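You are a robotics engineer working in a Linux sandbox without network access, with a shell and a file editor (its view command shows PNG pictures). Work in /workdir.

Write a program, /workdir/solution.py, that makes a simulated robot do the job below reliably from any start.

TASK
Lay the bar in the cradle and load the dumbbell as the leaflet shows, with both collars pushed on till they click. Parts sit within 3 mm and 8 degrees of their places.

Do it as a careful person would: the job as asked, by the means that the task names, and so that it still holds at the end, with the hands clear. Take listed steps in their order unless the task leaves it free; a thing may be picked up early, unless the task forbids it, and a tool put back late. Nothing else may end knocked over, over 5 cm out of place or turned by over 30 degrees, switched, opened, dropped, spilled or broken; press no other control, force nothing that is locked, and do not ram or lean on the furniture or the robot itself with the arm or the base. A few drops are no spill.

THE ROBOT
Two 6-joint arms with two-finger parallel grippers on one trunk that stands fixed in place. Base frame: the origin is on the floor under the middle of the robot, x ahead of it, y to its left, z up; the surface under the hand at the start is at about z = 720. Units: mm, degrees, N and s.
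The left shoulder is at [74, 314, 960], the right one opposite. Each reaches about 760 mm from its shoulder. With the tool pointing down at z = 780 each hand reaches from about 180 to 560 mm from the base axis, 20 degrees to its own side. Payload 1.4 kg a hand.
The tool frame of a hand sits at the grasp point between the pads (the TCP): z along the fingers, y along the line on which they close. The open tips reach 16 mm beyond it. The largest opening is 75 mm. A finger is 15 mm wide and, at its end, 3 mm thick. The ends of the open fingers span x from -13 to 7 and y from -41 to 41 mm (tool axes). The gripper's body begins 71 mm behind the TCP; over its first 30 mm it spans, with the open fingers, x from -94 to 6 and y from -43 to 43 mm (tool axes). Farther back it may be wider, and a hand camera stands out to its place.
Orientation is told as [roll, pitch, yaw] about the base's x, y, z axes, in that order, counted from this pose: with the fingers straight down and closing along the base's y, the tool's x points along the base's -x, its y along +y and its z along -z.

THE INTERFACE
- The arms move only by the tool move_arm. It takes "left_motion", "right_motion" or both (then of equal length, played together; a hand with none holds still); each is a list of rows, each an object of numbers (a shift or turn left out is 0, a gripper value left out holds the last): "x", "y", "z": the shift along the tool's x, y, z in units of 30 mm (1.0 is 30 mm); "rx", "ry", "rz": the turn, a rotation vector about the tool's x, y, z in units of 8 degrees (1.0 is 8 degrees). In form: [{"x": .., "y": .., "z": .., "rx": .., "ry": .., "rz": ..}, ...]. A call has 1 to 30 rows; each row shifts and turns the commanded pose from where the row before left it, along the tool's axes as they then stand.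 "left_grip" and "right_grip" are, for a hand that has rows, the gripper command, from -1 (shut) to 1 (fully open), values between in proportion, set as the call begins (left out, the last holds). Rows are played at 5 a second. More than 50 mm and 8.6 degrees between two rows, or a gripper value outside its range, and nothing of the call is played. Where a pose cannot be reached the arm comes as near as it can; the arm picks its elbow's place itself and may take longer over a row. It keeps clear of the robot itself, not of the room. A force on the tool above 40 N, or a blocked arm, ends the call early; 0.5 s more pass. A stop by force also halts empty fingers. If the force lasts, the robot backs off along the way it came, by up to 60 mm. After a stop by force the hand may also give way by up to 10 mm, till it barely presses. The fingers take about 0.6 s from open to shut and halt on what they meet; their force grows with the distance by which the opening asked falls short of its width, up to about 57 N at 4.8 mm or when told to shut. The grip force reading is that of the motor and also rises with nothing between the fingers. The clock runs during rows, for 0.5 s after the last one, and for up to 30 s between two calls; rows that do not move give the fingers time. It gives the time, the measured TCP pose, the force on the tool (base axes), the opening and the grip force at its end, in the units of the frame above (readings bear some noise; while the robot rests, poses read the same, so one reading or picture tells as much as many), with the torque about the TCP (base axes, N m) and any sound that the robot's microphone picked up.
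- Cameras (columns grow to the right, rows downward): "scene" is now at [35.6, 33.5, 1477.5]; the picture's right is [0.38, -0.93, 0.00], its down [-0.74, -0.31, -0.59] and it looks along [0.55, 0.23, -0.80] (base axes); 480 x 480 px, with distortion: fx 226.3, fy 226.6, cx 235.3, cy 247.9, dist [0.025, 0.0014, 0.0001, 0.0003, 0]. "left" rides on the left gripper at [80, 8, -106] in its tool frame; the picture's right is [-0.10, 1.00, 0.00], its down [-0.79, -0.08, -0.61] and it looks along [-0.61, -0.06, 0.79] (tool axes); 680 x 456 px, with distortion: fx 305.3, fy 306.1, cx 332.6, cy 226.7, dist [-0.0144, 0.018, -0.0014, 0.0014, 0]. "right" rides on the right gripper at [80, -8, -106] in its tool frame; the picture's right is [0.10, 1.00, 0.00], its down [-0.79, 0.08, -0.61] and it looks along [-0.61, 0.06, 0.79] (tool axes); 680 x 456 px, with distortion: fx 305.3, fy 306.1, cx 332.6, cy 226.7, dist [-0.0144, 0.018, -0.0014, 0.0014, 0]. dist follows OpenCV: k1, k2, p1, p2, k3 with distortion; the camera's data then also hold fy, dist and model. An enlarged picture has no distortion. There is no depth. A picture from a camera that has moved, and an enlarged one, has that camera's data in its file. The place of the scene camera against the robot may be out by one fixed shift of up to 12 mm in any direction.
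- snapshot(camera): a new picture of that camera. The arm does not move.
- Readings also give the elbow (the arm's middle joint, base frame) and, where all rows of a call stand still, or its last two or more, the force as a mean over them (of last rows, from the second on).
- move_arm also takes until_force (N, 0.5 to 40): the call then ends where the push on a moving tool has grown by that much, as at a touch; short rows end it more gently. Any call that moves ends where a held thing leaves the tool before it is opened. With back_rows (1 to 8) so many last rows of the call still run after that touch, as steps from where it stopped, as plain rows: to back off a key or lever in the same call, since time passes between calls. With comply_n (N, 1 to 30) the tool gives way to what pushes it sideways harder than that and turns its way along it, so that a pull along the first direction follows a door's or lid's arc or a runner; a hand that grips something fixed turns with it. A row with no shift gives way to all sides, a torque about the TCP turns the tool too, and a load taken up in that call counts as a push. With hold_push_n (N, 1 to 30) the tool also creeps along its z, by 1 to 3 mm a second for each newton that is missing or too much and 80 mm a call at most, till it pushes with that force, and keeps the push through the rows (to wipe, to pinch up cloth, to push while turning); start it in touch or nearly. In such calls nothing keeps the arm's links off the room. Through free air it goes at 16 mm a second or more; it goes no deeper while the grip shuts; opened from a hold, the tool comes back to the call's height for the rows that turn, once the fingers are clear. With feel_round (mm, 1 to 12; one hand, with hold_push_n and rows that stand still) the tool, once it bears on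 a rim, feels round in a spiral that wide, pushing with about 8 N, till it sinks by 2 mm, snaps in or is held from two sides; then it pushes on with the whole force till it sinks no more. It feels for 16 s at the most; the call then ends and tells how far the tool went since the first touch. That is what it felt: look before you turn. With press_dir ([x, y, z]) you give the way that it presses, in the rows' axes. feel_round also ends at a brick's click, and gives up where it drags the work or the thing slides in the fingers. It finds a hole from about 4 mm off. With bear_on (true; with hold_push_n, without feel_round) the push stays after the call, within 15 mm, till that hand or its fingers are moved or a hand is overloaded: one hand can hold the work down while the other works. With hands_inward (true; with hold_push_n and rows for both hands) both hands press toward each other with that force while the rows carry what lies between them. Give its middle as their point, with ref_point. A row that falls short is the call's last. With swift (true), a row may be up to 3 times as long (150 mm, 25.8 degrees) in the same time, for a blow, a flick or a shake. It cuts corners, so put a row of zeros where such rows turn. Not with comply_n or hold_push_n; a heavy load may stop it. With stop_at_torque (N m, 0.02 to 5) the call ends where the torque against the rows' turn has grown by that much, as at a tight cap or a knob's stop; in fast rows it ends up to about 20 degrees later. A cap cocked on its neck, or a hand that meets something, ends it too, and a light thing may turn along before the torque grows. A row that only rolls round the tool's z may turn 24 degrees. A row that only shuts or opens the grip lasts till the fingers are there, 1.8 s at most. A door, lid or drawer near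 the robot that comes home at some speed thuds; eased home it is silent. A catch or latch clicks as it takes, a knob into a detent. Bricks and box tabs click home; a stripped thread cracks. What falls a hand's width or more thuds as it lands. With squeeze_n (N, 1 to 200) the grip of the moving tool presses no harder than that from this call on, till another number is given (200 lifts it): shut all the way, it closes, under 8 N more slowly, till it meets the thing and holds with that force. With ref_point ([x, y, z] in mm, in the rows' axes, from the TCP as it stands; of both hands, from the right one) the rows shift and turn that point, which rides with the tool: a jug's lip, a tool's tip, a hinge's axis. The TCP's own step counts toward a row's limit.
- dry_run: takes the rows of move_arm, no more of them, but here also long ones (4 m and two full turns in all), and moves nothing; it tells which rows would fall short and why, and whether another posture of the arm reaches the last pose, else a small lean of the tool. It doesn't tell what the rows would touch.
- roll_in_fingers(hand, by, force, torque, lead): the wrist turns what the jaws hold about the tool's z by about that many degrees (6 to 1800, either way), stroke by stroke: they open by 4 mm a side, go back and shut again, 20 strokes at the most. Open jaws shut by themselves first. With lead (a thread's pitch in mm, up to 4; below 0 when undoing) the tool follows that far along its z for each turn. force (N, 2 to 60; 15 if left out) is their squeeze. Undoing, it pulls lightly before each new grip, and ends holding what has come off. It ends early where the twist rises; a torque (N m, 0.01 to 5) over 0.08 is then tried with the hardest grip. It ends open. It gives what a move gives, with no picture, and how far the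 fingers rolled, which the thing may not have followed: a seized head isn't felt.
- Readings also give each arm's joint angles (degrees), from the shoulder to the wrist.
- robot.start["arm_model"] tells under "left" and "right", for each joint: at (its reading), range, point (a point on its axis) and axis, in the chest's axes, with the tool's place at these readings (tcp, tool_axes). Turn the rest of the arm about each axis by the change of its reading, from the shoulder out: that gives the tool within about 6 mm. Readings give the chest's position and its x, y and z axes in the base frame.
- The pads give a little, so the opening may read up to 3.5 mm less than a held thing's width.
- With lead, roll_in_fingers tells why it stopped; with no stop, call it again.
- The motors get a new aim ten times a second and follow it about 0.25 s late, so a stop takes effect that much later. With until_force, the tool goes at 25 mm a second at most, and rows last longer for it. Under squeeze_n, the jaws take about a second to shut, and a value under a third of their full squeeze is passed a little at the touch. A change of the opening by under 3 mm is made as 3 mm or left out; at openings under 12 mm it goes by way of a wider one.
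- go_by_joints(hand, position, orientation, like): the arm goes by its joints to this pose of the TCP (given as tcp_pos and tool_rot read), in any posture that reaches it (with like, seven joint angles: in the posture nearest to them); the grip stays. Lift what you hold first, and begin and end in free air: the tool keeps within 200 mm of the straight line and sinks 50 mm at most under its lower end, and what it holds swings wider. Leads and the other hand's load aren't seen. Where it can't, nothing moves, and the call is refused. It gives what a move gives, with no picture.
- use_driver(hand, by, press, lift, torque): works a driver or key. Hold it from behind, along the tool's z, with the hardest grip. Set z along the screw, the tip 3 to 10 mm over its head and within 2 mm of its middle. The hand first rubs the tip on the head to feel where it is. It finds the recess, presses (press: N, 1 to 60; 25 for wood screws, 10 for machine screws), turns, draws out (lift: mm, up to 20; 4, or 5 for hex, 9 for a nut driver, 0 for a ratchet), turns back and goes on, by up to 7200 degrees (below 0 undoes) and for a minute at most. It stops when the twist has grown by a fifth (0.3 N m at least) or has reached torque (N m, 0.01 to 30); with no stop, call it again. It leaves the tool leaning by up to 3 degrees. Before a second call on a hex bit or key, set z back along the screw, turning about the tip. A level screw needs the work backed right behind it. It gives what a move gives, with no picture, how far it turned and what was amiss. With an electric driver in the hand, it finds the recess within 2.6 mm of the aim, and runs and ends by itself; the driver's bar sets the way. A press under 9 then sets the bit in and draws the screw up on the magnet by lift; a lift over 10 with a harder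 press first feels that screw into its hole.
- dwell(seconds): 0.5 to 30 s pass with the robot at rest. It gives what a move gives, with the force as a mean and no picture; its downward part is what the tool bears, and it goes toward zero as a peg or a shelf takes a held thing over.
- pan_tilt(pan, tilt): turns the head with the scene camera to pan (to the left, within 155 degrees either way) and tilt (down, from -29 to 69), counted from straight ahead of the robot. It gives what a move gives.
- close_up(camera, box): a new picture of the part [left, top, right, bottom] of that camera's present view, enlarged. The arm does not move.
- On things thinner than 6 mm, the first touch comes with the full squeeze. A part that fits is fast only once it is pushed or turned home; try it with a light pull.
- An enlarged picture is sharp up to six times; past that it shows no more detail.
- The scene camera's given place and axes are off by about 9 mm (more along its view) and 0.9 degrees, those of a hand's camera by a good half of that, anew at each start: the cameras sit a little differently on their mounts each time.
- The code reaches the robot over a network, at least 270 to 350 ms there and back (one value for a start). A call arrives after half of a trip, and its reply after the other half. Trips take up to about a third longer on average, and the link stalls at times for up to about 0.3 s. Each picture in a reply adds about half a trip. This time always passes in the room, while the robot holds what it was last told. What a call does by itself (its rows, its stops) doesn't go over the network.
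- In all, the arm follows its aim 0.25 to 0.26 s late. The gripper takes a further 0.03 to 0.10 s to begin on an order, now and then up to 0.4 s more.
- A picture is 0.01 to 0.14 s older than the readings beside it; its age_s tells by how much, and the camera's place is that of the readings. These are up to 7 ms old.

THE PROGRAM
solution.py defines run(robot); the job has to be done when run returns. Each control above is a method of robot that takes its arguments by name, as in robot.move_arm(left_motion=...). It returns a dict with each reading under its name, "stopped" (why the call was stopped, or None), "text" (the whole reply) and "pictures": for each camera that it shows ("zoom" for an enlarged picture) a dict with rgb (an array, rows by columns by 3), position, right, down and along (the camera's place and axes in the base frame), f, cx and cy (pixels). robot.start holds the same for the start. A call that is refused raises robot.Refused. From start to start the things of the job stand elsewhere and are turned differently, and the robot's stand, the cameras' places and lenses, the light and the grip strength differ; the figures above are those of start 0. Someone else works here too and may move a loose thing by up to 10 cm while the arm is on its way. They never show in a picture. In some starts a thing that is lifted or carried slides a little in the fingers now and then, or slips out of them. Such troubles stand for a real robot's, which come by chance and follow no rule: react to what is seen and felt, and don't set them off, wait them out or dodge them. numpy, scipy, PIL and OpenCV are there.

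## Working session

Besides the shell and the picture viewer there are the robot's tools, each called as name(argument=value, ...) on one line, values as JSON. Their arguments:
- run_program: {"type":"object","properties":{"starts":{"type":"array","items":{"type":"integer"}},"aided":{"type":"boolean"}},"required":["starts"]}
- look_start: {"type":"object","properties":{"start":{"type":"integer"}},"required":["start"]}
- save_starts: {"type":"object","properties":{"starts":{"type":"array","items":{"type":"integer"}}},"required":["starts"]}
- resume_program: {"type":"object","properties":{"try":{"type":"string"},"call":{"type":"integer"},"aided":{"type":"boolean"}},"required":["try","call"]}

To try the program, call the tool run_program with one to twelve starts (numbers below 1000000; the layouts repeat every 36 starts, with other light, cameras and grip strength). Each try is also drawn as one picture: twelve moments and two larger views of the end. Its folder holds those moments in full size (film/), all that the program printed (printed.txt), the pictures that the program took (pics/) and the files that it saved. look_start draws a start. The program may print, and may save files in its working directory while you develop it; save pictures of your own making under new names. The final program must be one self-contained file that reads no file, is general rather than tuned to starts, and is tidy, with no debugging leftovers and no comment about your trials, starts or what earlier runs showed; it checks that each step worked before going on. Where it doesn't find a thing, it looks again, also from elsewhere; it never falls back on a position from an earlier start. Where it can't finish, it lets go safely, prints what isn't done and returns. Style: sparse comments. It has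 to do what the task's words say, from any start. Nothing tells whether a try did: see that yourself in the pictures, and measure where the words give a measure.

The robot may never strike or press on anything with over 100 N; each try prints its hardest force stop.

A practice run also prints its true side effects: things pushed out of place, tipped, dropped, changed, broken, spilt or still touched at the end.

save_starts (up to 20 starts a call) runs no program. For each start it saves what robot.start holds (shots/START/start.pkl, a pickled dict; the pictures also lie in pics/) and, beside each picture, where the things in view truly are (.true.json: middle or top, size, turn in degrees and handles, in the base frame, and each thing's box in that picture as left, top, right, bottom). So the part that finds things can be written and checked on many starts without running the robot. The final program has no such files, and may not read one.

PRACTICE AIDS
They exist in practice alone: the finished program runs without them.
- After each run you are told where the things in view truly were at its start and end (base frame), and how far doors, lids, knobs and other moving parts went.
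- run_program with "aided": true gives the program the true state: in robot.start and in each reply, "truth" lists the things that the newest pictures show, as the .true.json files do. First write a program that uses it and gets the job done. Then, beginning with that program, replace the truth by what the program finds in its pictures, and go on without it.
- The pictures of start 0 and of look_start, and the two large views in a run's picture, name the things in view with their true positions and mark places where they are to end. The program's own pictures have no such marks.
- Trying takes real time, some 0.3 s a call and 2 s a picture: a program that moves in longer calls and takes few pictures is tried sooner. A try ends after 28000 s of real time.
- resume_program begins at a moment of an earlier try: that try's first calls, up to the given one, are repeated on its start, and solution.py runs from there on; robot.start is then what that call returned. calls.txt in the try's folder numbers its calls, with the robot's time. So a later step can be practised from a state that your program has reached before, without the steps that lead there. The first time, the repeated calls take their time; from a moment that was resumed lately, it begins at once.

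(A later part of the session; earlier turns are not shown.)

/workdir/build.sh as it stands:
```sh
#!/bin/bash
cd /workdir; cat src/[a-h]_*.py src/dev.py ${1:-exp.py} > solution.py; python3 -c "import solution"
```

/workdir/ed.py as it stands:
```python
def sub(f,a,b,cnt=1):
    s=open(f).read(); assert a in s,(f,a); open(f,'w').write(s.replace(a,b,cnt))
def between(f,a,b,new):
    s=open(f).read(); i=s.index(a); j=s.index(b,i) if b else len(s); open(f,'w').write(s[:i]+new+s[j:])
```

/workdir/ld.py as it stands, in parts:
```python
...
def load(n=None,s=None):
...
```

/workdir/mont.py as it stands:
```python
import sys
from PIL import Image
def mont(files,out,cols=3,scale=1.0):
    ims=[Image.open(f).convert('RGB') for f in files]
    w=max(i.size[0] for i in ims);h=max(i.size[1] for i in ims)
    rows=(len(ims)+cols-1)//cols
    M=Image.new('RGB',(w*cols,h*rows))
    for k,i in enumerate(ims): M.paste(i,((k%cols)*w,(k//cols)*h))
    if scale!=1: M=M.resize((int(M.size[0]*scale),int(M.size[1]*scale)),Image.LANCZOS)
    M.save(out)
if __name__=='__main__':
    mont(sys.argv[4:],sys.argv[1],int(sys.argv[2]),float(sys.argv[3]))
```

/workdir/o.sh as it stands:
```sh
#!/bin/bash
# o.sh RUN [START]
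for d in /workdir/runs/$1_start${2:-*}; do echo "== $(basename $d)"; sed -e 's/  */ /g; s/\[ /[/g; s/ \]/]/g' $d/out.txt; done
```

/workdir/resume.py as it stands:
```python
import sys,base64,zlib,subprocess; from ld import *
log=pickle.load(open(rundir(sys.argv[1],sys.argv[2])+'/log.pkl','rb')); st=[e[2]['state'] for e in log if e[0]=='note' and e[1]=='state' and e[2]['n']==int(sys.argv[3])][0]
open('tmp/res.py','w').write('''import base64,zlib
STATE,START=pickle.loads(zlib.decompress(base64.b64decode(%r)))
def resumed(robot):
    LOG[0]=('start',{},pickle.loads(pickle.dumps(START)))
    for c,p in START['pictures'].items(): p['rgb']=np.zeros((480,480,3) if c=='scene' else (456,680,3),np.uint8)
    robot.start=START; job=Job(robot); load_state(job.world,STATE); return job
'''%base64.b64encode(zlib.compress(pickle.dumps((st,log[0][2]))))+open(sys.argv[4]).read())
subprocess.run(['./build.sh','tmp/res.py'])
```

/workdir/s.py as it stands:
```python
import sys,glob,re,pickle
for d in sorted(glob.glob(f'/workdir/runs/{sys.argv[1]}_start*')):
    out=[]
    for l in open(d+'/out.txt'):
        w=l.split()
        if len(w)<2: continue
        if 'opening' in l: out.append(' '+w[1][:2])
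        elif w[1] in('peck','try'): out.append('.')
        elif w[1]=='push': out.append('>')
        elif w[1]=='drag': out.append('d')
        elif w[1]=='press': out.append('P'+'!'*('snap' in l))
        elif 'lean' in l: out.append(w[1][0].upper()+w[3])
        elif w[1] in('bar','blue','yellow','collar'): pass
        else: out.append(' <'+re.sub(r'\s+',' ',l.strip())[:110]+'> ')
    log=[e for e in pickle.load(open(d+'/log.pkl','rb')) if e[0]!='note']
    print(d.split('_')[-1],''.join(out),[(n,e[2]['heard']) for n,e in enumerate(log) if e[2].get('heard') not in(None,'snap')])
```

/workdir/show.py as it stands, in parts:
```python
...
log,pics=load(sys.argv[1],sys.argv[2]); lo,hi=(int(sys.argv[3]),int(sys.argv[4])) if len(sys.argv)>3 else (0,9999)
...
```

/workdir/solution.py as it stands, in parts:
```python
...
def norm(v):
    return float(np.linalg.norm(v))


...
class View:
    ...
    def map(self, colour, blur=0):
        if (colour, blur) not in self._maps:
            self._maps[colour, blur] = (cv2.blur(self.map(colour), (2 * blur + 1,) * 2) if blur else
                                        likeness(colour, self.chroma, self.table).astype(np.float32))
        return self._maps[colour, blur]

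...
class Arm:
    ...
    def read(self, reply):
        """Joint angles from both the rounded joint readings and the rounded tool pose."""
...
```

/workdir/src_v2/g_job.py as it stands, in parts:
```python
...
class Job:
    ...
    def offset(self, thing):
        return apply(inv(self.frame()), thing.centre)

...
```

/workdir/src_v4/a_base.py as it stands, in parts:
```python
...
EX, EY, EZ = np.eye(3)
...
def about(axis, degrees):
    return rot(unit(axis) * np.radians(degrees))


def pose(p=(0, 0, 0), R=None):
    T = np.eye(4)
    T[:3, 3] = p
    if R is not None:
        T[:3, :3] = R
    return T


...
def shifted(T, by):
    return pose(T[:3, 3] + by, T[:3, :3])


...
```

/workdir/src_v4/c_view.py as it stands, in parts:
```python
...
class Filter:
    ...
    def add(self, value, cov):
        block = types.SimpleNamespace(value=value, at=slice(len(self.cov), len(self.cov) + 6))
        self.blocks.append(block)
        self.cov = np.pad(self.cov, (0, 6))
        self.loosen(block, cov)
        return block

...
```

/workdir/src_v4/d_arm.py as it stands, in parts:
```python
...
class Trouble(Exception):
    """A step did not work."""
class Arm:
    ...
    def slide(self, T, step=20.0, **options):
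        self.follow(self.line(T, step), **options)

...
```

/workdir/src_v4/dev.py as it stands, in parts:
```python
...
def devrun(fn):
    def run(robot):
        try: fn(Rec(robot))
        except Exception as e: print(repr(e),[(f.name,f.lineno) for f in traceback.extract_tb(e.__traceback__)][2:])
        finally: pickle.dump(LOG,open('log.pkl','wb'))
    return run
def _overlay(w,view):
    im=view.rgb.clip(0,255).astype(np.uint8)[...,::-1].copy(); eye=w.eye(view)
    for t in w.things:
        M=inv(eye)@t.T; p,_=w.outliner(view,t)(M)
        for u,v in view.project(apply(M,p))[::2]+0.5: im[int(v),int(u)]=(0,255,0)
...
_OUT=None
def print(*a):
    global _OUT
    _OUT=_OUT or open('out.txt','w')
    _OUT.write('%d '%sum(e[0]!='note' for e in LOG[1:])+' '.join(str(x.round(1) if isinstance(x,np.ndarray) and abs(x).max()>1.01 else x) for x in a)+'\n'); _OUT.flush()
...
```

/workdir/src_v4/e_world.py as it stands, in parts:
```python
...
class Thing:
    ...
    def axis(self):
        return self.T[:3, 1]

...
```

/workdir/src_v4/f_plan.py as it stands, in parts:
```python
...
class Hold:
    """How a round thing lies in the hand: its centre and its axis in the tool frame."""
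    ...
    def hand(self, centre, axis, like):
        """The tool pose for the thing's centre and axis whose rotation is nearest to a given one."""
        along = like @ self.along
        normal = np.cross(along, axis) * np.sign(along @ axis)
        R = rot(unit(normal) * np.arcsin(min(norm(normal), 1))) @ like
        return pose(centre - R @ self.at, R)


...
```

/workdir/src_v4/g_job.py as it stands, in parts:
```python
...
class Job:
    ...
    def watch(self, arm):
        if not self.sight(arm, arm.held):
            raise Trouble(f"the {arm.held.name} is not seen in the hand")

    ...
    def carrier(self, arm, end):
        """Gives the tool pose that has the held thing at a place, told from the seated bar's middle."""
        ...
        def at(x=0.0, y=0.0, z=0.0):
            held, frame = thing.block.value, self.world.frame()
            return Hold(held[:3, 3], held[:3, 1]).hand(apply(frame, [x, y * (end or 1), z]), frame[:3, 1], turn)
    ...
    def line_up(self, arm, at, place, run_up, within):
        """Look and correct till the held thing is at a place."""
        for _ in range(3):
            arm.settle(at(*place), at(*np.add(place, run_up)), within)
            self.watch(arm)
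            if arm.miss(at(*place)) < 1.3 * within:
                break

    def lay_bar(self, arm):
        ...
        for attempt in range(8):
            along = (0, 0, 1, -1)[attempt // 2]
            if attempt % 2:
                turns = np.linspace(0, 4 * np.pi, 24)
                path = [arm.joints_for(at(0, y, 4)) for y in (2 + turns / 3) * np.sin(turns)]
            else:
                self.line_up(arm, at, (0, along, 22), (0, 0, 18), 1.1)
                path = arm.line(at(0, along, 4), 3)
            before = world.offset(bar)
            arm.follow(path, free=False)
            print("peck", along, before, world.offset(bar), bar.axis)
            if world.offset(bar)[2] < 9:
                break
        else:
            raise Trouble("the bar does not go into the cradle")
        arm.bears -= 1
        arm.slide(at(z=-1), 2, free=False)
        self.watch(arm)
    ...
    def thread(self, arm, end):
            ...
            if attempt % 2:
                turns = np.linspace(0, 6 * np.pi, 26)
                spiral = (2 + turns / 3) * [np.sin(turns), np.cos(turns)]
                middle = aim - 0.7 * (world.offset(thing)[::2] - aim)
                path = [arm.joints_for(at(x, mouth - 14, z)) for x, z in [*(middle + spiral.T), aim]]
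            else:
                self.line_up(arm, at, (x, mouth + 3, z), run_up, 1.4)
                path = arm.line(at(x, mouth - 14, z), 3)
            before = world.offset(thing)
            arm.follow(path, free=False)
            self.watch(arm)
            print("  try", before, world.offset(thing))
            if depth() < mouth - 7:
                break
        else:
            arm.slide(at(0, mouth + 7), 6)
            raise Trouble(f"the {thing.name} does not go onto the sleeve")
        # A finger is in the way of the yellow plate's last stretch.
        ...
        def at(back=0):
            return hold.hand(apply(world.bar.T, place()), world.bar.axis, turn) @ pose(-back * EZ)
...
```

```bash
cd /workdir && sed -i 's/^\(\s*\)print(/\1debug(/' src/g_job.py && python3 - <<'E'
from ed import *
sub('src/dev.py','def print(*a):','def debug(*a):')
sub('src/dev.py',"except Exception as e: print(","except Exception as e: debug(")
f='src/g_job.py'
sub(f,"            before = world.offset(bar)\n","            before = world.offset(bar)  # dev\n")
sub(f,"            before = world.offset(thing)\n","            before = world.offset(thing)  # dev\n")
open('src/h_run.py','w').write('''

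def run(robot):
    job = Job(robot)
    try:
        job.run()
    except (Trouble, robot.Refused) as trouble:
        print(f"The job is not done: {trouble}.")
''')
open('final.py','w').write('''import glob,re
s=''.join(open(f).read() for f in sorted(glob.glob('/workdir/src/[a-h]_*.py')))
s=''.join(l for l in s.splitlines(True) if not (l.strip().startswith('debug(') or l.rstrip().endswith('# dev') or 'thing.merit' in l))
open('/workdir/solution.py','w').write(s)
import solution
print(len(s.splitlines()),'lines; longest',max(map(len,s.splitlines())))
''')
E
python3 final.py; grep -n "debug\|merit" solution.py | head -20; cat ld.py rp.py; python3 show.py 028 8 19 85 flF
```

```text
1587 lines; longest 120
480:        merit, widest = -0.004 * (((d + tries) @ stiffness) * (d + tries)).sum(1), 0
486:            merit += view.contrast(colour, moved, normals, np.clip(width / 2, 2.5, 10)) / len(parts) ** 0.5
489:        best = tries[np.argsort(-merit)[:20]]
1014:                merit = view.contrast(kind.colour, uv, unit((normals[::skip] @ (into @ T)[:3, :3].T)[:, :2]), 4 * scale)
1016:                    merit -= rival.kind.shape.distance(apply(inv(rival.T), apply(T, middle) + shifts[near])) < 6
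1017:                tries.append((merit.max(), shifted(T, shifts[near][merit.argmax()]), cov))
1026:                    merit = view.contrast(kind.colour, view.project(apply(into @ T, points))[None],
1028:                    best = max(best, (merit * found.support * min(1, share + 0.4), T, cov), key=lambda b: b[0])
import pickle,glob,cv2,numpy as np,os,json
np.set_printoptions(precision=2,suppress=True,linewidth=170)
def rundir(n=None,s=None):
    ds=sorted(glob.glob('/workdir/runs/*'))
    if n is None: return ds[-1]
    return [d for d in ds if int(os.path.basename(d).split('_')[0])==int(n) and (s is None or d.endswith('start%d'%int(s)))][0]
class Pic(dict):
    def __missing__(s,k):
        if k=='rgb':
            return cv2.imread(s['file'])[...,::-1].copy()
        raise KeyError(k)
def load(n=None,s=None):
    d=rundir(n,s); log=pickle.load(open(d+'/log.pkl','rb'))
    files=sorted(glob.glob(d+'/pics/*.png'),key=lambda f:int(os.path.basename(f).split('_')[0]))
    pics=[]; last=log[0][2]
    last['pictures']={c:Pic(p,file=f'{d}/pics/000_{c}.png') for c,p in last['pictures'].items()}
    for i,e in enumerate(log[1:]):
        if e[0]=='note': continue
        if 'clock' in e[2]: last=e[2]
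        for c,p in list(e[2]['pictures'].items()):
            e[2]['pictures'][c]=Pic(p,camera=e[1].get('camera'),kind=c,box=e[1].get('box'),reading=last,truth=e[2].get('truth'),index=i+1)
            pics.append(e[2]['pictures'][c])
    for p,f in zip(pics[::-1],files[::-1]): p['file']=f
    return log,pics
class Fake:
    class Refused(Exception): pass
    def __init__(s,log): s.start=log[0][2]
def draw(S,w,view,things=None,scale=2,fingers=False):
    im=cv2.resize(view.rgb.clip(0,255).astype(np.uint8)[...,::-1],None,fx=scale,fy=scale,interpolation=cv2.INTER_CUBIC)
    eye=w.eye(view)
    for t in (things or w.things):
        if not t.known: continue
        M=S.inv(eye)@t.T
        p,_=w.outliner(view,t)(M)
        for u,v in (view.project(S.apply(M,p))+0.5)*scale: 
            if 0<=v<im.shape[0] and 0<=u<im.shape[1]: im[int(v),int(u)]=(0,255,0)
    if view.camera in w.arms:
        a=w.arms[view.camera]; M=S.inv(eye)@a.T
        p,_=S.finger_shape(a.opening).outline(S.inv(M)[:3,3])
        for u,v in (view.project(S.apply(M,p))+0.5)*scale: 
            if 0<=v<im.shape[0] and 0<=u<im.shape[1]: im[int(v),int(u)]=(255,0,255)
    return im
from ld import *; import solution as S
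class Run:
    def __init__(s,n,start):
        s.log,s.pics=load(n,start); s.states={e[2]['n']:e[2]['state'] for e in s.log if e[0]=='note' and e[1]=='state'}
        s.calls=[None]+[e for e in s.log[1:] if e[0]!='note']; s.w=S.World(Fake(s.log))
        s.looks={e[2]['n']:e[2] for e in s.log if e[0]=='note' and e[1]=='look'}
    def at(s,n):
        S.load_state(s.w,s.states[n]); e=s.calls[n]; cam=e[1]['camera']
        v=S.View(cam,list(e[2]['pictures'].values())[0]); s.w.whole[cam]=v
        return s.w,s.w.adopt(v)
def edgepic(w,v,things,b,sc=3,gain=1):
    im=cv2.resize((255*(v.rgb/255)**(1/gain)).clip(0,255).astype(np.uint8)[b[1]:b[3],b[0]:b[2],::-1],None,fx=sc,fy=sc,interpolation=cv2.INTER_CUBIC)
    for t in things:
        uv,nm,_=S.image_outline(v,S.inv(w.eye(v))@t.T,w.outliner(v,t))
        if not len(uv): continue
        off,cl=v.edges(t.kind.colour,uv,nm,3)
        for p,n,o,c in zip(uv,nm,off,cl):
            a=(p+0.5-b[:2])*sc; cv2.circle(im,tuple(a.astype(int)),1,(0,255,0) if c>0.15 and abs(o)<1.3 else (0,0,255),-1)
    return im
20 l 8 to [452. 287. 788.] err [-4.   1.5 -3.9] [-0.3  0.4  0.2  0.3 -0.3 -0.2] F [ -0.  -0. -11.] 27.3
21 LOOK cra83 blu100 blu100 bar80 | bar[-66.  55.  -8.] e[-0.  -0.3 -0.2]
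23 l 34 to [520. 253. 840.] err [1.8 0.1 3.8] [-0.1 -0.3 -0.2  0.  -0.3 -0.1] F [-1. -1. -1.] 27.3
24 LOOK cra85 yel100 bar85 | bar[ 2. -2. 56.] e[ 0.8  1.3 -0.1]
25 l 10 to [520. 253. 812.] err [ 0.3 -0.2  0. ] [ 0.  -0.   0.2 -0.4  0.   0.3] F [ 0. -0. -2.] 27.3
26 LOOK cra88 bar95 | bar[-1. -2. 22.] e[0.6 2.2 0.9]
27 l 7 to [520. 253. 794.] err [ 1.5 -0.7 10.4] [-0.3 -1.4  0.   0.6 -1.1 -0.1] F [-4.  0.  4.] 27.3
28 l 24 to [520. 253. 794.] err [ 1.5 -1.8 10.4] [-0.3 -1.3 -0.2  1.  -1.5 -0.4] F [-10.  -0.   2.] 27.3
29 l 12 to [520. 253. 812.] err [-1.5 -0.8  2.5] [-0.  -0.4 -0.1  0.7 -0.4  0.3] F [-1.  2.  1.] 27.3
30 l 10 to [520. 253. 812.] err [-1.  -1.1  2.6] [ 0.  -0.4 -0.1  0.6 -0.4  0.1] F [-1.  1.  1.] 27.3
31 l 10 to [520. 253. 812.] err [ 0.  -1.6 -2.6] [ 0.1  0.4  0.2 -0.6 -0.4 -0.1] F [ 1.  0. -2.] 27.3
32 LOOK cra84 bar192 | bar[ 0. -1. 18.] e[0.4 2.1 0.9]
33 l 11 to [520. 253. 811.] err [ 1.  -0.1 -0.5] [-0.1  0.2 -0.  -0.4 -0.3 -0.2] F [ 0.  0. -2.] 27.3
34 LOOK cra77 yel100 bar89 | bar[ 0. -4. 21.] e[0.9 2.2 0.8]
35 l 11 to [520. 253. 811.] err [ 0.9  0.6 -0.1] [-0.1  0.1 -0.  -0.2 -0.  -0.3] F [ 1. -1. -2.] 27.3
36 LOOK cra76 yel100 bar92 | bar[ 0. -2. 21.] e[0.9 2.1 0.8]
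37 l 6 to [520. 253. 793.] err [ 1.7  0.2 10.2] [-0.1 -1.3 -0.3  1.1 -0.2  0.1] F [-3.  1.  6.] 27.3
38 l 24 to [520. 253. 793.] err [ 1.9 -1.2 10.3] [-0.3 -1.1 -0.3  1.  -1.3 -0.4] F [-10.  -1.   3.] 27.3
39 l 12 to [520. 254. 811.] err [-0.8 -0.8  2.3] [ 0.  -0.4  0.   0.4 -0.2  0.1] F [-1.  1. -1.] 27.3
40 l 10 to [520. 254. 811.] err [-1.3 -1.5  1.5] [ 0.1 -0.2 -0.2  0.8 -0.2  0.1] F [-1.  2. -0.] 27.3
41 l 10 to [520. 254. 811.] err [ 0.7 -1.9 -2.1] [ 0.2  0.4  0.  -0.6 -0.2  0.1] F [-1.  1. -2.] 27.3
42 LOOK cra78 yel89 bar187 | bar[ 0. -1. 18.] e[1.1 1.8 0.5]
43 l 11 to [520. 254. 811.] err [ 1.7 -0.3  1.2] [ 0.  -0.1 -0.  -0.4 -0.  -0.2] F [-0.  0. -2.] 27.3
44 l 10 to [520. 254. 811.] err [ 0.2 -0.7  0.2] [ 0.   0.2 -0.4  0.4 -0.2  0.3] F [ 0. -1. -2.] 27.3
45 LOOK cra84 yel100 bar91 | bar[-1. -4. 22.] e[1.2 3.  0.8]
46 l 10 to [520. 254. 811.] err [-0.3 -0.3 -0.9] [-0.   0.1  0.1 -0.2 -0.2 -0.1] F [ 0.  0. -2.] 27.3
47 LOOK cra91 yel100 bar89 | bar[-1. -2. 20.] e[0.4 2.1 0.9]
48 l 6 to [520. 254. 793.] err [ 1.7 -1.5  9.3] [ 0.  -1.2 -0.2  0.8 -0.5 -0.1] F [-3.  0.  2.] 27.3
49 l 24 to [520. 253. 793.] err [ 2.1 -1.6 10.5] [-0.2 -1.3  0.   0.3 -1.1 -0.1] F [-0. -1. -6.] 27.3
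50 l 12 to [520. 252. 811.] err [ 0.5 -0.9  1. ] [ 0.1 -0.  -0.2  0.2 -0.1  0.1] F [-0.  2. -2.] 27.3
51 l 10 to [520. 252. 811.] err [-0.4 -1.8 -0.8] [ 0.2  0.1  0.1 -0.3 -0.   0.4] F [-1.  1. -1.] 27.3
52 l 11 to [520. 252. 811.] err [ 0.6  0.6 -0.6] [-0.1  0.1  0.2 -0.4  0.  -0.3] F [-1.  1. -2.] 27.3
53 LOOK cra82 yel100 bar19 | bar[ 0. -3. 21.] e[0.4 2.7 0.6]
55 l 7 to [520. 253. 850.] err [-2.1  0.4 -3.4] [-0.1  0.2  0.4 -0.2 -0.  -0. ] F [ -0.  -0. -10.] 27.3
56 l 1 to [520. 253. 839.] err [-0.6  0.5 -0.9] [-0.1 -0.   0.3 -0.3 -0.  -0.1] F [ 0.  0. -2.] 27.3
57 LOOK cra74 yel100 bar190 | bar[-1. -2. 48.] e[0.6 2.4 0.2]
58 l 9 to [520. 253. 811.] err [-0.2 -0.6  0.3] [ 0.  -0.1  0.2 -0.2 -0.1 -0.2] F [ 1.  1. -2.] 27.3
59 LOOK cra83 yel97 bar93 | bar[-1. -3. 22.] e[0.8 2.3 0.8]
60 l 7 to [520. 253. 793.] err [ 1.8 -1.   9.4] [-0.  -1.1 -0.3  1.  -0.6 -0.2] F [-3. -0.  3.] 27.3
61 l 24 to [520. 253. 793.] err [ 2.2 -3.7  9.9] [ 0.  -1.  -0.2  0.4 -1.4  0.2] F [-9. -3.  1.] 27.3
62 l 12 to [520. 253. 811.] err [ 0.4 -0.9  0.8] [ 0.   0.  -0.1  0.1 -0.3 -0.1] F [-0.  0. -2.] 27.3
63 l 10 to [520. 253. 811.] err [ 0.3 -0.6  0.6] [-0.   0.1 -0.3  0.3 -0.3  0. ] F [ 0.  0. -2.] 27.3
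64 LOOK cra73 yel96 bar185 | bar[ 0. -3. 22.] e[0.2 2.6 0.3]
65 l 10 to [520. 253. 811.] err [-0.2 -0.6  0.7] [ 0.1 -0.3  0.5 -0.6 -0.  -0. ] F [ 0.  0. -2.] 27.3
66 LOOK cra83 yel100 bar95 | bar[-1. -3. 22.] e[0.8 3.  0.4]
67 l 7 to [520. 253. 793.] err [ 1.8 -1.   9.8] [-0.1 -1.3  0.1  0.3 -0.7 -0.1] F [-2.  0.  2.] 27.3
68 l 24 to [520. 253. 793.] err [ 2.2 -3.9  9.8] [ 0.1 -0.9 -0.1  0.2 -1.4  0. ] F [-9. -2. -0.] 27.3
69 l 12 to [520. 254. 811.] err [ 0.  -1.8  0.4] [ 0.1  0.1 -0.2  0.3 -0.4 -0.2] F [ 2. -0. -2.] 27.3
70 l 10 to [520. 254. 811.] err [-0.  -0.8  1.2] [ 0.1  0.  -0.5  0.8 -0.1  0.1] F [ 0.  0. -2.] 27.3
71 l 10 to [520. 254. 811.] err [ 0.  -0.6  0.9] [ 0.  -0.2  0.2 -0.5 -0.2  0.7] F [ 1.  1. -2.] 27.3
72 LOOK cra86 yel62 bar15 | bar[ 0. -3. 22.] e[-0.   3.2  1.2]
74 l 7 to [520. 253. 851.] err [-1.5 -0.4 -0.9] [ 0.  -0.1  0.2 -0.   0.   0.5] F [ -1.  -0. -10.] 27.3
75 l 1 to [520. 253. 839.] err [-1.6  0.2 -2.1] [-0.1  0.   0.6 -0.6 -0.2  0.3] F [ 0. -0. -2.] 27.3
76 LOOK cra63 bar194 | bar[-1. -2. 47.] e[ 0.4  1.4 -0. ]
77 l 9 to [520. 253. 810.] err [0.6 0.2 0.1] [ 0.1 -0.1  0.2 -0.4  0.3  0.3] F [ 1. -1. -2.] 27.3
78 LOOK cra68 bar90 | bar[-1. -1. 22.] e[ 1.3  1.2 -0.8]
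79 l 6 to [520. 253. 792.] err [ 2.1 -0.9  8.9] [-0.1 -1.1  0.3 -0.2 -0.9 -0.5] F [-6. -2.  1.] 27.3
80 l 24 to [520. 253. 792.] err [ 2.4 -4.2  9.1] [ 0.2 -0.7 -0.4  0.4 -1.3  0.2] F [-9. -4.  1.] 27.3
81 l 12 to [520. 253. 810.] err [-3.1 -1.7 -4. ] [ 0.1  0.3  0.5 -0.2 -0.2 -0.3] F [-4. -2. -2.] 27.3
82 l 11 to [520. 253. 810.] err [ 1.4 -0.8  1.8] [ 0.1  0.2 -0.9  1.  -0.2 -0.2] F [ 0. -0. -1.] 27.3
83 l 10 to [520. 253. 810.] err [ 0.6 -0.7  0.5] [ 0.1  0.1 -0.2  0.1 -0.2  0. ] F [-0.  0. -3.] 27.3
84 LOOK cra66 bar194 | bar[ 0. -2. 23.] e[ 1.   1.2 -1. ]
85 l 10 to [520. 253. 810.] err [1.2 0.2 0.7] [ 0.1 -0.2  0.2 -0.5  0.3  0.1] F [ 0.  0. -2.] 27.3
```

run_program(starts=[41])

```text
start 41: the program ran to its end; ended at 585 s after 233 calls; force stops 0; side effects: none; picture: runs/029_start41/film.png
truly, at the start (base frame, mm): dumbbell bar middle [351.0, 68.0, 741.0], turned 72.0 degrees; blue weight plate middle [372.0, 270.0, 778.0], turned -39.0 degrees; yellow weight plate middle [319.0, -101.0, 767.0], turned -167.0 degrees; blue weight plate middle [335.0, 223.0, 778.0], turned -39.0 degrees; yellow weight plate middle [332.0, -159.0, 767.0], turned -167.0 degrees; red collar middle [411.0, 316.0, 752.0], turned -39.0 degrees; red collar middle [341.0, -219.0, 752.0], turned 13.0 degrees; bar rest middle [296.0, 91.0, 737.0], turned -93.0 degrees; plate rest middle [329.0, -160.0, 732.0], turned -77.0 degrees; plate rest middle [375.0, 267.0, 735.0], turned -129.0 degrees; orange wound rope middle [401.0, -350.0, 736.0], turned -92.0 degrees
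truly, at the end (base frame, mm): dumbbell bar middle [469.0, 90.0, 788.0], turned 90.0 degrees; blue weight plate middle [469.0, 163.0, 787.0], turned 0.0 degrees; yellow weight plate middle [469.0, 176.0, 787.0], turned 180.0 degrees; blue weight plate middle [469.0, 17.0, 787.0], turned 0.0 degrees; yellow weight plate middle [469.0, 4.0, 787.0], turned 0.0 degrees; red collar middle [469.0, 193.0, 788.0], turned 0.0 degrees; red collar middle [469.0, -13.0, 788.0], turned 0.0 degrees; white rope tray middle [324.0, -495.0, 745.0], turned -90.0 degrees; blue wound rope middle [285.0, -706.0, 736.0], turned -2.0 degrees; orange wound rope middle [401.0, -350.0, 736.0], turned -92.0 degrees; plate rest middle [373.0, 267.0, 735.0], turned -128.0 degrees; white rope tray middle [520.0, -495.0, 745.0], turned -90.0 degrees; green wound rope middle [282.0, -897.0, 736.0], turned 177.0 degrees
```

```bash
cd /workdir && cp solution.py final_v1.py && ./build.sh && python3 s.py 027; python3 s.py 028; cat > t22.py <<'E'
import sys; from ld import *
# things that jump in truth while not near a hand
for d in sorted(glob.glob('/workdir/runs/02[0-8]*')):
    try: log=pickle.load(open(d+'/log.pkl','rb'))
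    except Exception: continue
    calls=[e for e in log if e[0]!='note']; seen={}
    for n,e in enumerate(calls[:22]):
        for x in e[2].get('truth') or []:
            if x['name'] in('dumbbell bar','bar rest'):
                c=np.array(x['centre'])
                if x['name'] in seen and np.linalg.norm((c-seen[x['name']][1])[:2])>8 and c[2]<750: print(d[-12:],n,x['name'],seen[x['name']],c)
                seen[x['name']]=(n,c)
E
python3 t22.py; python3 show.py 028 23 0 24 l;  python3 show.py 028 0 0 20 l
```

```text
start10  baL35....... yeddd <109 room 21.247492912184413>  blL45.> blL25.> yeL25.>P yeR35..>P coR25.>P! coL25.>P! <299 DONE>  []
start17  baL0. blL30.> blL25.> yeL25.>P yeL30.>P coL25.>P! coR25..>P! <221 DONE>  []
start29  baL55 <34 TROUBLE the left arm stopped in row 9 (left hand): the force on the tool passed its limit at 40 N (the read> L55....... <92 TROUBLE the bar does not go into the cradle> L55....... <143 TROUBLE the bar does not go into the cradle> L55... blL60........ <221 TROUBLE the blue plate does not go onto the sleeve> L60........> blL35.> yeL40..>P yeR45. <354 TROUBLE the yellow plate is not seen in the hand> R45.>P coL30.>P! coR35.>P! <453 DONE>  []
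start34  baL25. yedd <52 room 7.517845500917986>  blL35.> blL25.> yeL25.>P yeL40.>P coR40..>P! <210 found collar [-147.2 326. -34.6] [ 0.06 1. -0.01]>  coL25.>P! <241 DONE>  []
start0  <13 found bar [-54.7 134.3 -47.9] [-0.99 0.12 -0.01]>  baL25. blL25.> blL25.> yeL25.>P yeL25.>P coL25.>P! coL25.>P! <206 DONE>  []
start11  baL25. blL35.> blL25.> yeL25.>P yeL35.>P coR24..>P! <194 found collar [-26.4 330.4 -34.8] [0.07 1. 0.01]>  coL26.>P! <225 DONE>  []
start14  baL25. bldddddddd <58 room 15.410560531672921>  blL40..> blL25.> yeL25.>P yeR25.>P coL25.>P! coR25.>P! <253 DONE>  []
start23  <13 TROUBLE the bar is not where it was>  baL30. blL40.> blL25.> yeL25.>P yeR35.>P coL26..>P! coR25.>P! <243 DONE>  []
start24  baL35. blL50.> blL35.> ye <99 TROUBLE the left arm stopped in row 8 (left hand): the held thing left the tool; the commanded pose is now >  yeL40.>P yeL55.>P coR40..>P! <214 found collar [-77.7 321.8 -34.9] [0.22 0.98 0.01]>  coL30.>>P! <249 DONE>  []
start3  baL25. blL40..> blL25.> yeL30..>P yeR50..>P coL25.>>>P! coR30.>P! <256 DONE>  []
start35  baL35. blL50..> blL35.> yeL40.>P yeR55..>P coL30.>P! coR40..>P! <242 DONE>  []
start8  baL25...... <53 TROUBLE the bar is not seen in the hand> L25.... <72 TROUBLE the bar is not seen in the hand> L25... blL25.> blL25.> yeL25.>P yeL25.>P coR40..>P! <255 found collar [-37.1 330.2 -34.9] [0.28 0.96 0. ]>  coL25.>P! <287 DONE>  []
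13 LOOK cra54 bar55 | bar[-155.   36.  -43.] e[303.3 -94.6   4.2]
22 LOOK cra90 bar77 | bar[-155.   36.  -43.] e[ 0.1 -0.4 -1.1]
24 LOOK cra89 bar78 | bar[-155.   36.  -43.] e[-0.1 -0.3 -0.8]
13 LOOK cra83 blu97 blu100 bar62 | bar[-54. 134. -47.] e[ 9.9  0.9 -4.5]
15 LOOK cra81 blu95 bar79 | bar[-54. 134. -47.] e[-0.9  0.2 -0.9]
18 LOOK cra71 blu92 bar72 | bar[-54. 134. -47.] e[-1.   0.3 -0.5]
```

```bash
cd /workdir && cat > t22.py <<'E'
import sys; from ld import *
for d in sorted(glob.glob('/workdir/runs/0*')):
    try: log=pickle.load(open(d+'/log.pkl','rb'))
    except Exception: continue
    calls=[e for e in log if e[0]!='note']; s=int(d.split('start')[-1])
    T=[]
    for f in glob.glob(f'shots/{s%36}/pics/*.true.json'):
        j=json.load(open(f)); T+=j if isinstance(j,list) else j.get('things',j.get('truth'))
    rep=set()
    for n,e in enumerate(calls):
        for x in e[2].get('truth') or []:
            c=np.array(x['centre']); same=[t for t in T if t['name']==x['name']]
            if not same: continue
            t=min(same,key=lambda t:np.linalg.norm(c-t['centre'])); dd=c-t['centre']
            if 12<np.linalg.norm(dd[:2])<130 and abs(dd[2])<3 and x['name'] not in rep: rep.add(x['name']); print(d[-12:],n,x['name'],t['centre'],dd)
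E
python3 t22.py | tail -40
```

```text
/013_start13 61 yellow weight plate [522.0, 41.0, 767.0] [-23.   5.   0.]
/013_start13 61 plate rest [503.0, -16.0, 732.0] [-12.   2.   0.]
/027_start10 105 yellow weight plate [478.0, -168.0, 767.0] [ 7. 29.  0.]
/027_start10 105 red collar [445.0, -218.0, 752.0] [-23. -23.   0.]
/027_start10 105 plate rest [475.0, -166.0, 732.0] [-21. -24.   0.]
/027_start34 47 yellow weight plate [518.0, 67.0, 767.0] [ -4. -17.   0.]
/027_start34 47 red collar [518.0, -54.0, 752.0] [ -1. -14.   0.]
/027_start34 47 plate rest [518.0, 6.0, 732.0] [ -2. -14.   0.]
/028_start14 47 blue weight plate [425.0, 169.0, 778.0] [-1. 12.  0.]
/028_start14 51 red collar [394.0, 285.0, 752.0] [-2. 13.  0.]
/028_start14 51 plate rest [413.0, 228.0, 735.0] [-2. 13.  0.]
```

```bash
cd /workdir && python3 show.py 027 10 19 60 l | tail -12; ./o.sh 027 10 | grep peck;  ./o.sh 027 29 | grep peck | head -8; python3 show.py 027 29 19 92 l | tail -12; grep -l "left the tool" runs/*/out.txt runs/*/printed.txt 2>/dev/null; grep -h "left the tool" runs/*/out.txt runs/*/printed.txt | cut -c1-120
```

```text
21 LOOK cra81 bar81 | bar[-96.  54.  -4.] e[0.2 0.8 0.3]
23 LOOK cra73 bar80 | bar[-3.  4. 47.] e[-0.1  0.3 -0.4]
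27 LOOK cra64 bar82 | bar[-1.  0. 24.] e[ 2.1  1.4 -0. ]
31 LOOK cra68 bar84 | bar[-1. -1. 23.] e[1.1 0.6 0. ]
34 LOOK cra59 bar80 | bar[-2. -2. 22.] e[-0.8  3.5  1.5]
38 LOOK cra64 bar84 | bar[ 2. -2. 22.] e[-0.5  3.1  0.8]
42 LOOK cra63 bar81 | bar[ 1. -2. 22.] e[-1.7  1.4  0.7]
45 LOOK cra62 bar185 | bar[ 1. -2. 21.] e[-0.5  3.9  1. ]
49 LOOK cra63 bar85 | bar[ 1. -2. 21.] e[-0.1  3.6  0.8]
52 LOOK cra57 bar190 | bar[ 0. -4. 21.] e[0.6 3.1 1.1]
55 LOOK cra54 bar185 | bar[ 0. -1. 22.] e[ 5.4  9.9 11.4]
59 LOOK cra62 bar88 | bar[ 0. -9. 17.] e[4.1 8.  8.4]
32 peck 0 [0.1 -0.4 23.] [0.4 -1.8 14.3] [0. 1. 0.01]
43 peck 0 [-0.7 -0.6 22.7] [1.8 1. 14.3] [-0. 1. 0.]
50 peck 1 [0.9 1.6 21.8] [-0.1 -0.5 14.] [-0. 1. 0.01]
53 peck -1 [0.6 -0.9 22.1] [1.3 0.2 12.8] [-0.01 1. 0.03]
64 peck 2 [-2.3 -5.5 20.3] [2.1 -3.3 15.5] [0.01 1. 0.02]
77 peck -2 [-2.1 -3.1 19.7] [2.3 -3.3 14.8] [-0. 1. 0.01]
88 peck 0 [0.4 1. 21.6] [-1.1 -0.6 4.] [-0. 1. 0.]
42 peck 0 [-0.1 -1.2 22.5] [1. -1.5 15.2] [-0.01 1. 0.]
47 peck 0 [-0.6 0.1 22.4] [-1.1 0.5 12.] [-0.01 1. 0.01]
57 peck 1 [0.3 0.5 22.9] [0.5 0.6 12.6] [-0.01 1. -0.]
66 peck -1 [0. 0.2 21.4] [-1.1 -1.7 12.8] [-0.01 1. 0.]
71 peck 2 [-0.8 1.1 22.4] [-0.7 0.5 11.9] [-0. 1. -0.]
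84 peck -2 [-0.7 -3.1 21.1] [1.7 -4.1 16.1] [-0.02 1. -0.01]
92 peck 0 [-0.3 -0.9 22.7] [0.5 -0.9 13.8] [-0.01 1. -0.]
104 peck 0 [0.6 0.5 21.5] [-0.2 0.8 11.3] [-0.01 1. 0.]
46 LOOK cra71 bar89 | bar[-1.  0. 23.] e[ 0.4  0.1 -0.6]
51 LOOK cra68 bar89 | bar[-2.  1. 21.] e[ 0.2  0.3 -0.7]
53 LOOK cra66 bar87 | bar[ 0.  1. 25.] e[ 0.3 -0.4 -1.3]
56 LOOK cra68 bar90 | bar[-1.  1. 24.] e[ 1.3 -0.5 -1.1]
61 LOOK cra69 bar87 | bar[ 0.  1. 22.] e[ 0.4  0.3 -0.7]
65 LOOK cra70 bar88 | bar[-1.  0. 22.] e[ 1.   0.2 -0.6]
70 LOOK cra67 bar88 | bar[-1.  1. 23.] e[ 0.2  0.1 -0.6]
75 LOOK cra69 bar88 | bar[ 0.  0. 22.] e[ 0.2 -0.6 -1.2]
79 LOOK cra75 bar91 | bar[-1. -4. 24.] e[ 1.1 -0.  -1. ]
83 LOOK cra75 bar91 | bar[-1. -3. 22.] e[ 0.3 -0.1 -0.9]
88 LOOK cra72 bar88 | bar[-2. -1. 23.] e[ 1.2 -0.3 -0.5]
91 LOOK cra69 bar90 | bar[-1. -1. 24.] e[ 0.7  0.1 -1.3]
runs/015_start11/out.txt
runs/028_start24/out.txt
runs/010_start11/printed.txt
runs/013_start13/printed.txt
291 291 the right arm stopped in row 11 (right hand): the held thing left the tool; the commanded pose is now the measur
99 TROUBLE the left arm stopped in row 8 (left hand): the held thing left the tool; the commanded pose is now the measur
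<run_path>.Trouble: the left arm stopped: stopped in row 8 (left hand): the held thing left the tool; the commanded pose
Trouble('the left arm stopped in row 7 (left hand): the held thing left the tool; the commanded pose is now the measured
```

```bash
cd /workdir && python3 - <<'E'
from ed import *
f='src/g_job.py'
between(f,"        def at(x=0.0, y=0.0, z=0.0):","    def line_up",'''        def at(x=0.0, y=0.0, z=0.0, tilt=0.0):
            held, frame = thing.block.value, self.world.frame() @ pose([x, y * (end or 1), z], about(EX, tilt))
            return Hold(held[:3, 3], held[:3, 1]).hand(frame[:3, 3], frame[:3, 1], turn)
        return at

''')
between(f,"        for attempt in range(8):\n            along","        else:\n            raise Trouble(\"the bar does not go",'''        for low in (0, 1, -1, 0):
            self.line_up(arm, at, (0, 0, 22), (0, 0, 18), 2.5 if low else 1.1)
            before = world.offset(bar)  # dev
            if low:
                # One shoulder goes down first, beside its post, and is drawn against it.
                arm.slide(at(0, 5 * low, 24, -6 * low), 3)
                arm.slide(at(0, 5 * low, 11, -6 * low), 3, free=False)
                debug("low", world.offset(bar), bar.axis)
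                arm.push = -1.5 * low * world.cradle.axis
                arm.slide(at(0, -3 * low, 11, -6 * low), 2, free=False)
                debug("drawn", world.offset(bar), bar.axis)
            arm.slide(at(0, -3 * low, 4), 3, free=False)
            arm.push = np.zeros(3)
            debug("peck", low, before, world.offset(bar), bar.axis)
            if world.offset(bar)[2] < 8:
                break
''')
E
cat exp1.py; cat > exp1.py <<'E'
def main(robot):
    job=resumed(robot); job.calibrated={job.left}
    job.lay_bar(job.left)
run=devrun(main)
E
python3 resume.py 028 8 24 exp1.py
```

```text
def main(robot):
    job=resumed(robot); world=job.world; arm=job.right; thing=arm.held; end=-1
    def tr(): print([(x['name'][:3],x['centre'],x['yaw']) for x in robot.truth if abs(x['centre'][0]-620)<20])
    at=job.carrier(arm,end)
    arm.slide(at(0,102),3,free=False)
    job.watch(arm); job.release(arm); thing.end=end; job.sight(arm,thing); tr()
    job.park(arm); arm=job.left
    hold=Hold([0.5,0,31],EY,57)
    def at(back=0): return hold.hand(apply(job.frame(),[0,end*86.5,0]),world.bar.axis,-35)@pose(-back*EZ)
    print(at(), np.degrees(arm.joints_for(at())))
    job.travel(arm,at(50),70); job.sight(arm,thing)
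    arm.slide(at(15),4); job.sight(arm,thing); tr()
    arm.slide(at(),3,free=False); print(apply(inv(job.frame())@arm.T,hold.at))
    job.sight(arm,thing); print(apply(inv(job.frame())@arm.T,hold.at))
    arm.heard=''; arm.grip(0,6); print(arm.opening,arm.heard.split('stops so far')[1], LOG[-1][2].keys())
    job.sight(arm,thing); tr(); print(apply(inv(job.frame())@arm.T,hold.at))
    arm.grip(70); arm.slide(at(50),6); job.sight(arm,thing); tr()
run=devrun(main)
```

resume_program(try="028_start8", call=23, aided=true)

```text
start 8: the program ran to its end; ended at 114 s after 19 calls; force stops 0; side effects: none; picture: runs/030_start8/film.png
truly, at the start (base frame, mm): dumbbell bar middle [459.0, 294.0, 741.0], turned 45.0 degrees; blue weight plate middle [462.0, 513.0, 778.0], turned -17.0 degrees; yellow weight plate middle [417.0, 92.0, 767.0], turned -152.0 degrees; blue weight plate middle [445.0, 456.0, 778.0], turned -17.0 degrees; yellow weight plate middle [446.0, 39.0, 767.0], turned -152.0 degrees; red collar middle [481.0, 570.0, 752.0], turned -17.0 degrees; red collar middle [469.0, -16.0, 752.0], turned 28.0 degrees; bar rest middle [349.0, 240.0, 737.0], turned -90.0 degrees; white rope tray middle [375.0, -345.0, 745.0], turned -90.0 degrees; blue wound rope middle [335.0, -556.0, 736.0], turned -2.0 degrees; orange wound rope middle [452.0, -200.0, 736.0], turned -92.0 degrees; plate rest middle [443.0, 37.0, 732.0], turned -62.0 degrees; white rope tray middle [570.0, -345.0, 745.0], turned -90.0 degrees; plate rest middle [466.0, 512.0, 735.0], turned -107.0 degrees; green wound rope middle [333.0, -747.0, 736.0], turned 177.0 degrees
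truly, at the end (base frame, mm): dumbbell bar middle [519.0, 239.0, 788.0], turned -89.0 degrees; blue weight plate middle [462.0, 513.0, 778.0], turned -17.0 degrees; yellow weight plate middle [417.0, 92.0, 767.0], turned -152.0 degrees; blue weight plate middle [445.0, 456.0, 778.0], turned -17.0 degrees; yellow weight plate middle [446.0, 39.0, 767.0], turned -152.0 degrees; red collar middle [481.0, 570.0, 752.0], turned -17.0 degrees; red collar middle [469.0, -16.0, 752.0], turned 28.0 degrees; bar rest middle [349.0, 240.0, 737.0], turned -90.0 degrees; leaflet middle [733.0, 298.0, 853.0], turned -102.0 degrees; plate rest middle [466.0, 512.0, 735.0], turned -107.0 degrees; plate rest middle [443.0, 37.0, 732.0], turned -62.0 degrees; blue wound rope middle [335.0, -556.0, 736.0], turned -2.0 degrees; green wound rope middle [333.0, -747.0, 736.0], turned 177.0 degrees; white rope tray middle [375.0, -345.0, 745.0], turned -90.0 degrees
```

```bash
cd /workdir && ./o.sh 030; python3 show.py 030 8 0 30 flF
```

```text
== 030_start8
0 left lean 25 0.0
13 peck 0 [-0. 1. 22.2] [-0.4 0.7 3.8] [-0. 1. 0.]
19 bar [-0.6 1.6 1.2]
1 l 1 to [520. 253. 840.] err [ 0.4 -2.3 -0.1] [ 0.2  0.   0.2 -0.5 -0.3 -0. ] F [-2. -0. -2.] 27.3
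2 LOOK cra86 yel100 bar86 | bar[ 0. -2. 52.] e[ 1.5  1.1 -0.1]
3 l 9 to [520. 253. 812.] err [1.  1.1 0.9] [-0.1 -0.1  0.1 -0.3 -0.   0.2] F [ 1. -1. -1.] 27.3
4 l 10 to [520. 253. 812.] err [ 0.2 -1.8  0.4] [ 0.1  0.   0.  -0.1 -0.3  0.1] F [ 0.  2. -1.] 27.3
5 l 10 to [520. 253. 812.] err [0.5 0.8 0.1] [-0.1 -0.   0.1 -0.3 -0.1 -0.2] F [ 0.  0. -1.] 27.3
6 LOOK cra88 bar91 | bar[-1. -3. 22.] e[0.6 2.1 1. ]
7 l 10 to [520. 253. 812.] err [0.7 0.8 0.5] [-0.1  0.1 -0.3  0.4 -0.  -0.3] F [ 1.  0. -1.] 27.3
8 l 10 to [520. 253. 812.] err [-1.  -1.1 -0.1] [ 0.1 -0.2  0.4 -0.4  0.   0.2] F [ 0.  1. -1.] 27.3
9 l 11 to [520. 253. 812.] err [0.3 1.2 1.1] [-0.1 -0.1 -0.2  0.4  0.1 -0.2] F [ 1. -0. -2.] 27.3
10 LOOK cra86 bar90 | bar[ 0. -1. 22.] e[0.3 2.4 1.4]
11 l 10 to [520. 253. 812.] err [-0.3 -0.5  0.2] [ 0.1 -0.1  0.3 -0.4 -0.   0.4] F [ 0.  0. -2.] 27.3
12 LOOK cra89 bar94 | bar[ 0. -1. 21.] e[-0.   2.   1.2]
13 l 7 to [520. 253. 794.] err [-0.4  0.7 -0.2] [-0.   0.  -0.1  0.3  0.2  0.2] F [-1.  0. -2.] 27.3
14 l 3 to [520. 253. 789.] err [-0.5  0.2  2.2] [ 0.  -0.4 -0.1  0.5  0.1  0.1] F [-1.  1.  0.] 27.3
15 LOOK cra90 col100 bar87 | bar[-1. -1.  0.] e[0.5 1.8 0.6]
16 l 1 to [520. 253. 791.] err [-0.1  0.9 -0.2] [-0.1  0.  -0.   0.1  0.1  0. ] F [2. 0. 0.] 27.3
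18 l 9 to [501. 280. 830.] err [ 0.5  0.1 -0.4] [ 0.   0.1 -0.1 -0.1  0.1 -0.1] F [ 6.  1. -2.] 40.3
19 LOOK cra87 yel97 col88 bar83 | bar[-1. -1.  0.] e[0.4 2.6 1.2]
```

```bash
cd /workdir && cat > exp1.py <<'E'
def main(robot):
    job=resumed(robot); job.calibrated={job.left}; arm=job.left; world=job.world; bar=world.bar
    at0=job.carrier(arm,0)
    def tr(): return [x['centre'] for x in robot.truth if x['name']=='dumbbell bar']
    for bias,dx in ((-3,0),(-1,2),(5,-2),(7,0)):
      for low in (1,-1):
        at=lambda x=0,y=0,z=0,t=0: at0(x+dx,y+bias,z,t)
        arm.slide(at(0,0,36),4); job.watch(arm)
        arm.slide(at(0, 5 * low, 24, -6 * low), 3)
        a=world.offset(bar)
        arm.slide(at(0, 5 * low, 11, -6 * low), 3, free=False)
        b=world.offset(bar),bar.axis[2]
        arm.push = -1.5 * low * world.cradle.axis
        arm.slide(at(0, -3 * low, 11, -6 * low), 2, free=False)
        c=world.offset(bar),bar.axis[2]
        arm.slide(at(0, -3 * low, 4), 3, free=False)
        arm.push = np.zeros(3)
        debug(bias,low,a,b[0],round(b[1],2),c[0],round(c[1],2),world.offset(bar),round(bar.axis[2],2))
        arm.slide(shifted(arm.T,25*EZ),4,free=False)
run=devrun(main)
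E
python3 resume.py 028 8 24 exp1.py
```

```text
(no output)
```

resume_program(try="028_start8", call=23, aided=true)

```text
start 8: the program ran to its end; ended at 90 s after 9 calls; force stops 0; side effects: db bar is still touched; picture: runs/031_start8/film.png
truly, at the start (base frame, mm): dumbbell bar middle [459.0, 294.0, 741.0], turned 45.0 degrees; blue weight plate middle [462.0, 513.0, 778.0], turned -17.0 degrees; yellow weight plate middle [417.0, 92.0, 767.0], turned -152.0 degrees; blue weight plate middle [445.0, 456.0, 778.0], turned -17.0 degrees; yellow weight plate middle [446.0, 39.0, 767.0], turned -152.0 degrees; red collar middle [481.0, 570.0, 752.0], turned -17.0 degrees; red collar middle [469.0, -16.0, 752.0], turned 28.0 degrees; bar rest middle [349.0, 240.0, 737.0], turned -90.0 degrees; white rope tray middle [375.0, -345.0, 745.0], turned -90.0 degrees; blue wound rope middle [335.0, -556.0, 736.0], turned -2.0 degrees; orange wound rope middle [452.0, -200.0, 736.0], turned -92.0 degrees; plate rest middle [443.0, 37.0, 732.0], turned -62.0 degrees; white rope tray middle [570.0, -345.0, 745.0], turned -90.0 degrees; plate rest middle [466.0, 512.0, 735.0], turned -107.0 degrees; green wound rope middle [333.0, -747.0, 736.0], turned 177.0 degrees
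truly, at the end (base frame, mm): dumbbell bar middle [517.0, 232.0, 820.0], turned -87.0 degrees; blue weight plate middle [462.0, 513.0, 778.0], turned -17.0 degrees; yellow weight plate middle [417.0, 92.0, 767.0], turned -152.0 degrees; blue weight plate middle [445.0, 456.0, 778.0], turned -17.0 degrees; yellow weight plate middle [446.0, 39.0, 767.0], turned -152.0 degrees; red collar middle [469.0, -16.0, 752.0], turned 28.0 degrees; bar rest middle [349.0, 240.0, 737.0], turned -90.0 degrees; leaflet middle [733.0, 298.0, 853.0], turned -102.0 degrees; plate rest middle [443.0, 37.0, 732.0], turned -62.0 degrees; plate rest middle [466.0, 512.0, 735.0], turned -107.0 degrees; blue wound rope middle [335.0, -556.0, 736.0], turned -2.0 degrees; green wound rope middle [333.0, -747.0, 736.0], turned 177.0 degrees; white rope tray middle [375.0, -345.0, 745.0], turned -90.0 degrees
```

```bash
cd /workdir && ./o.sh 031
```

```text
== 031_start8
0 left lean 25 0.0
6 -3 1 [-0.2 2.9 24.] [2. -0.9 17.7] -0.11 [2.4 -9.7 17.9] -0.12 [1.3 -14.9 12.7] -0.04
9 Trouble('the bar is not seen in the hand') [('watch', 1302)]
```

```bash
cd /workdir && python3 show.py 031 8 0 30 fl; python3 mont.py tmp/m.png 2 1 runs/031_start8/ov_002.jpg runs/031_start8/ov_009.jpg runs/028_start8/ov_053.jpg runs/028_start8/ov_072.jpg
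```

```text
1 l 5 to [520. 250. 826.] err [-0.3 -0.2  0.3] [-0.1 -0.1  0.3 -0.3 -0.3  0.1]
2 LOOK cra80 yel100 bar90 | bar[ 0. -3. 38.] e[ 0.9  1.3 -0.1]
3 l 6 to [520. 255. 813.] err [-0.2  0.9 -0. ] [-0.1 -0.1  0.3 -0.4  0.   0.2]
4 l 5 to [520. 255. 800.] err [ 2.1 -2.9  6.6] [ 0.2 -0.7 -0.1  0.1 -0.6 -0.2]
5 l 5 to [520. 247. 800.] err [ 2.5 -3.7  6.8] [ 0.2 -0.6 -0.4  0.3 -0.9 -0.1]
6 l 5 to [520. 247. 794.] err [ 1.6 -8.4  8. ] [ 0.  -0.7 -0.1  0.1 -2.8 -0.4]
7 l 7 to [521. 238. 827.] err [-2.  -0.2 -3. ] [ 0.1  0.2  0.2  0.2  0.2 -0.3]
8 l 4 to [520. 250. 826.] err [-1.6 -1.  -2.1] [ 0.1  0.2  0.1  0.1 -0.2  0.3]
9 LOOK cra73 yel100 bar24 | bar[-3. -8. 32.] e[0.4 2.1 2.2]
```

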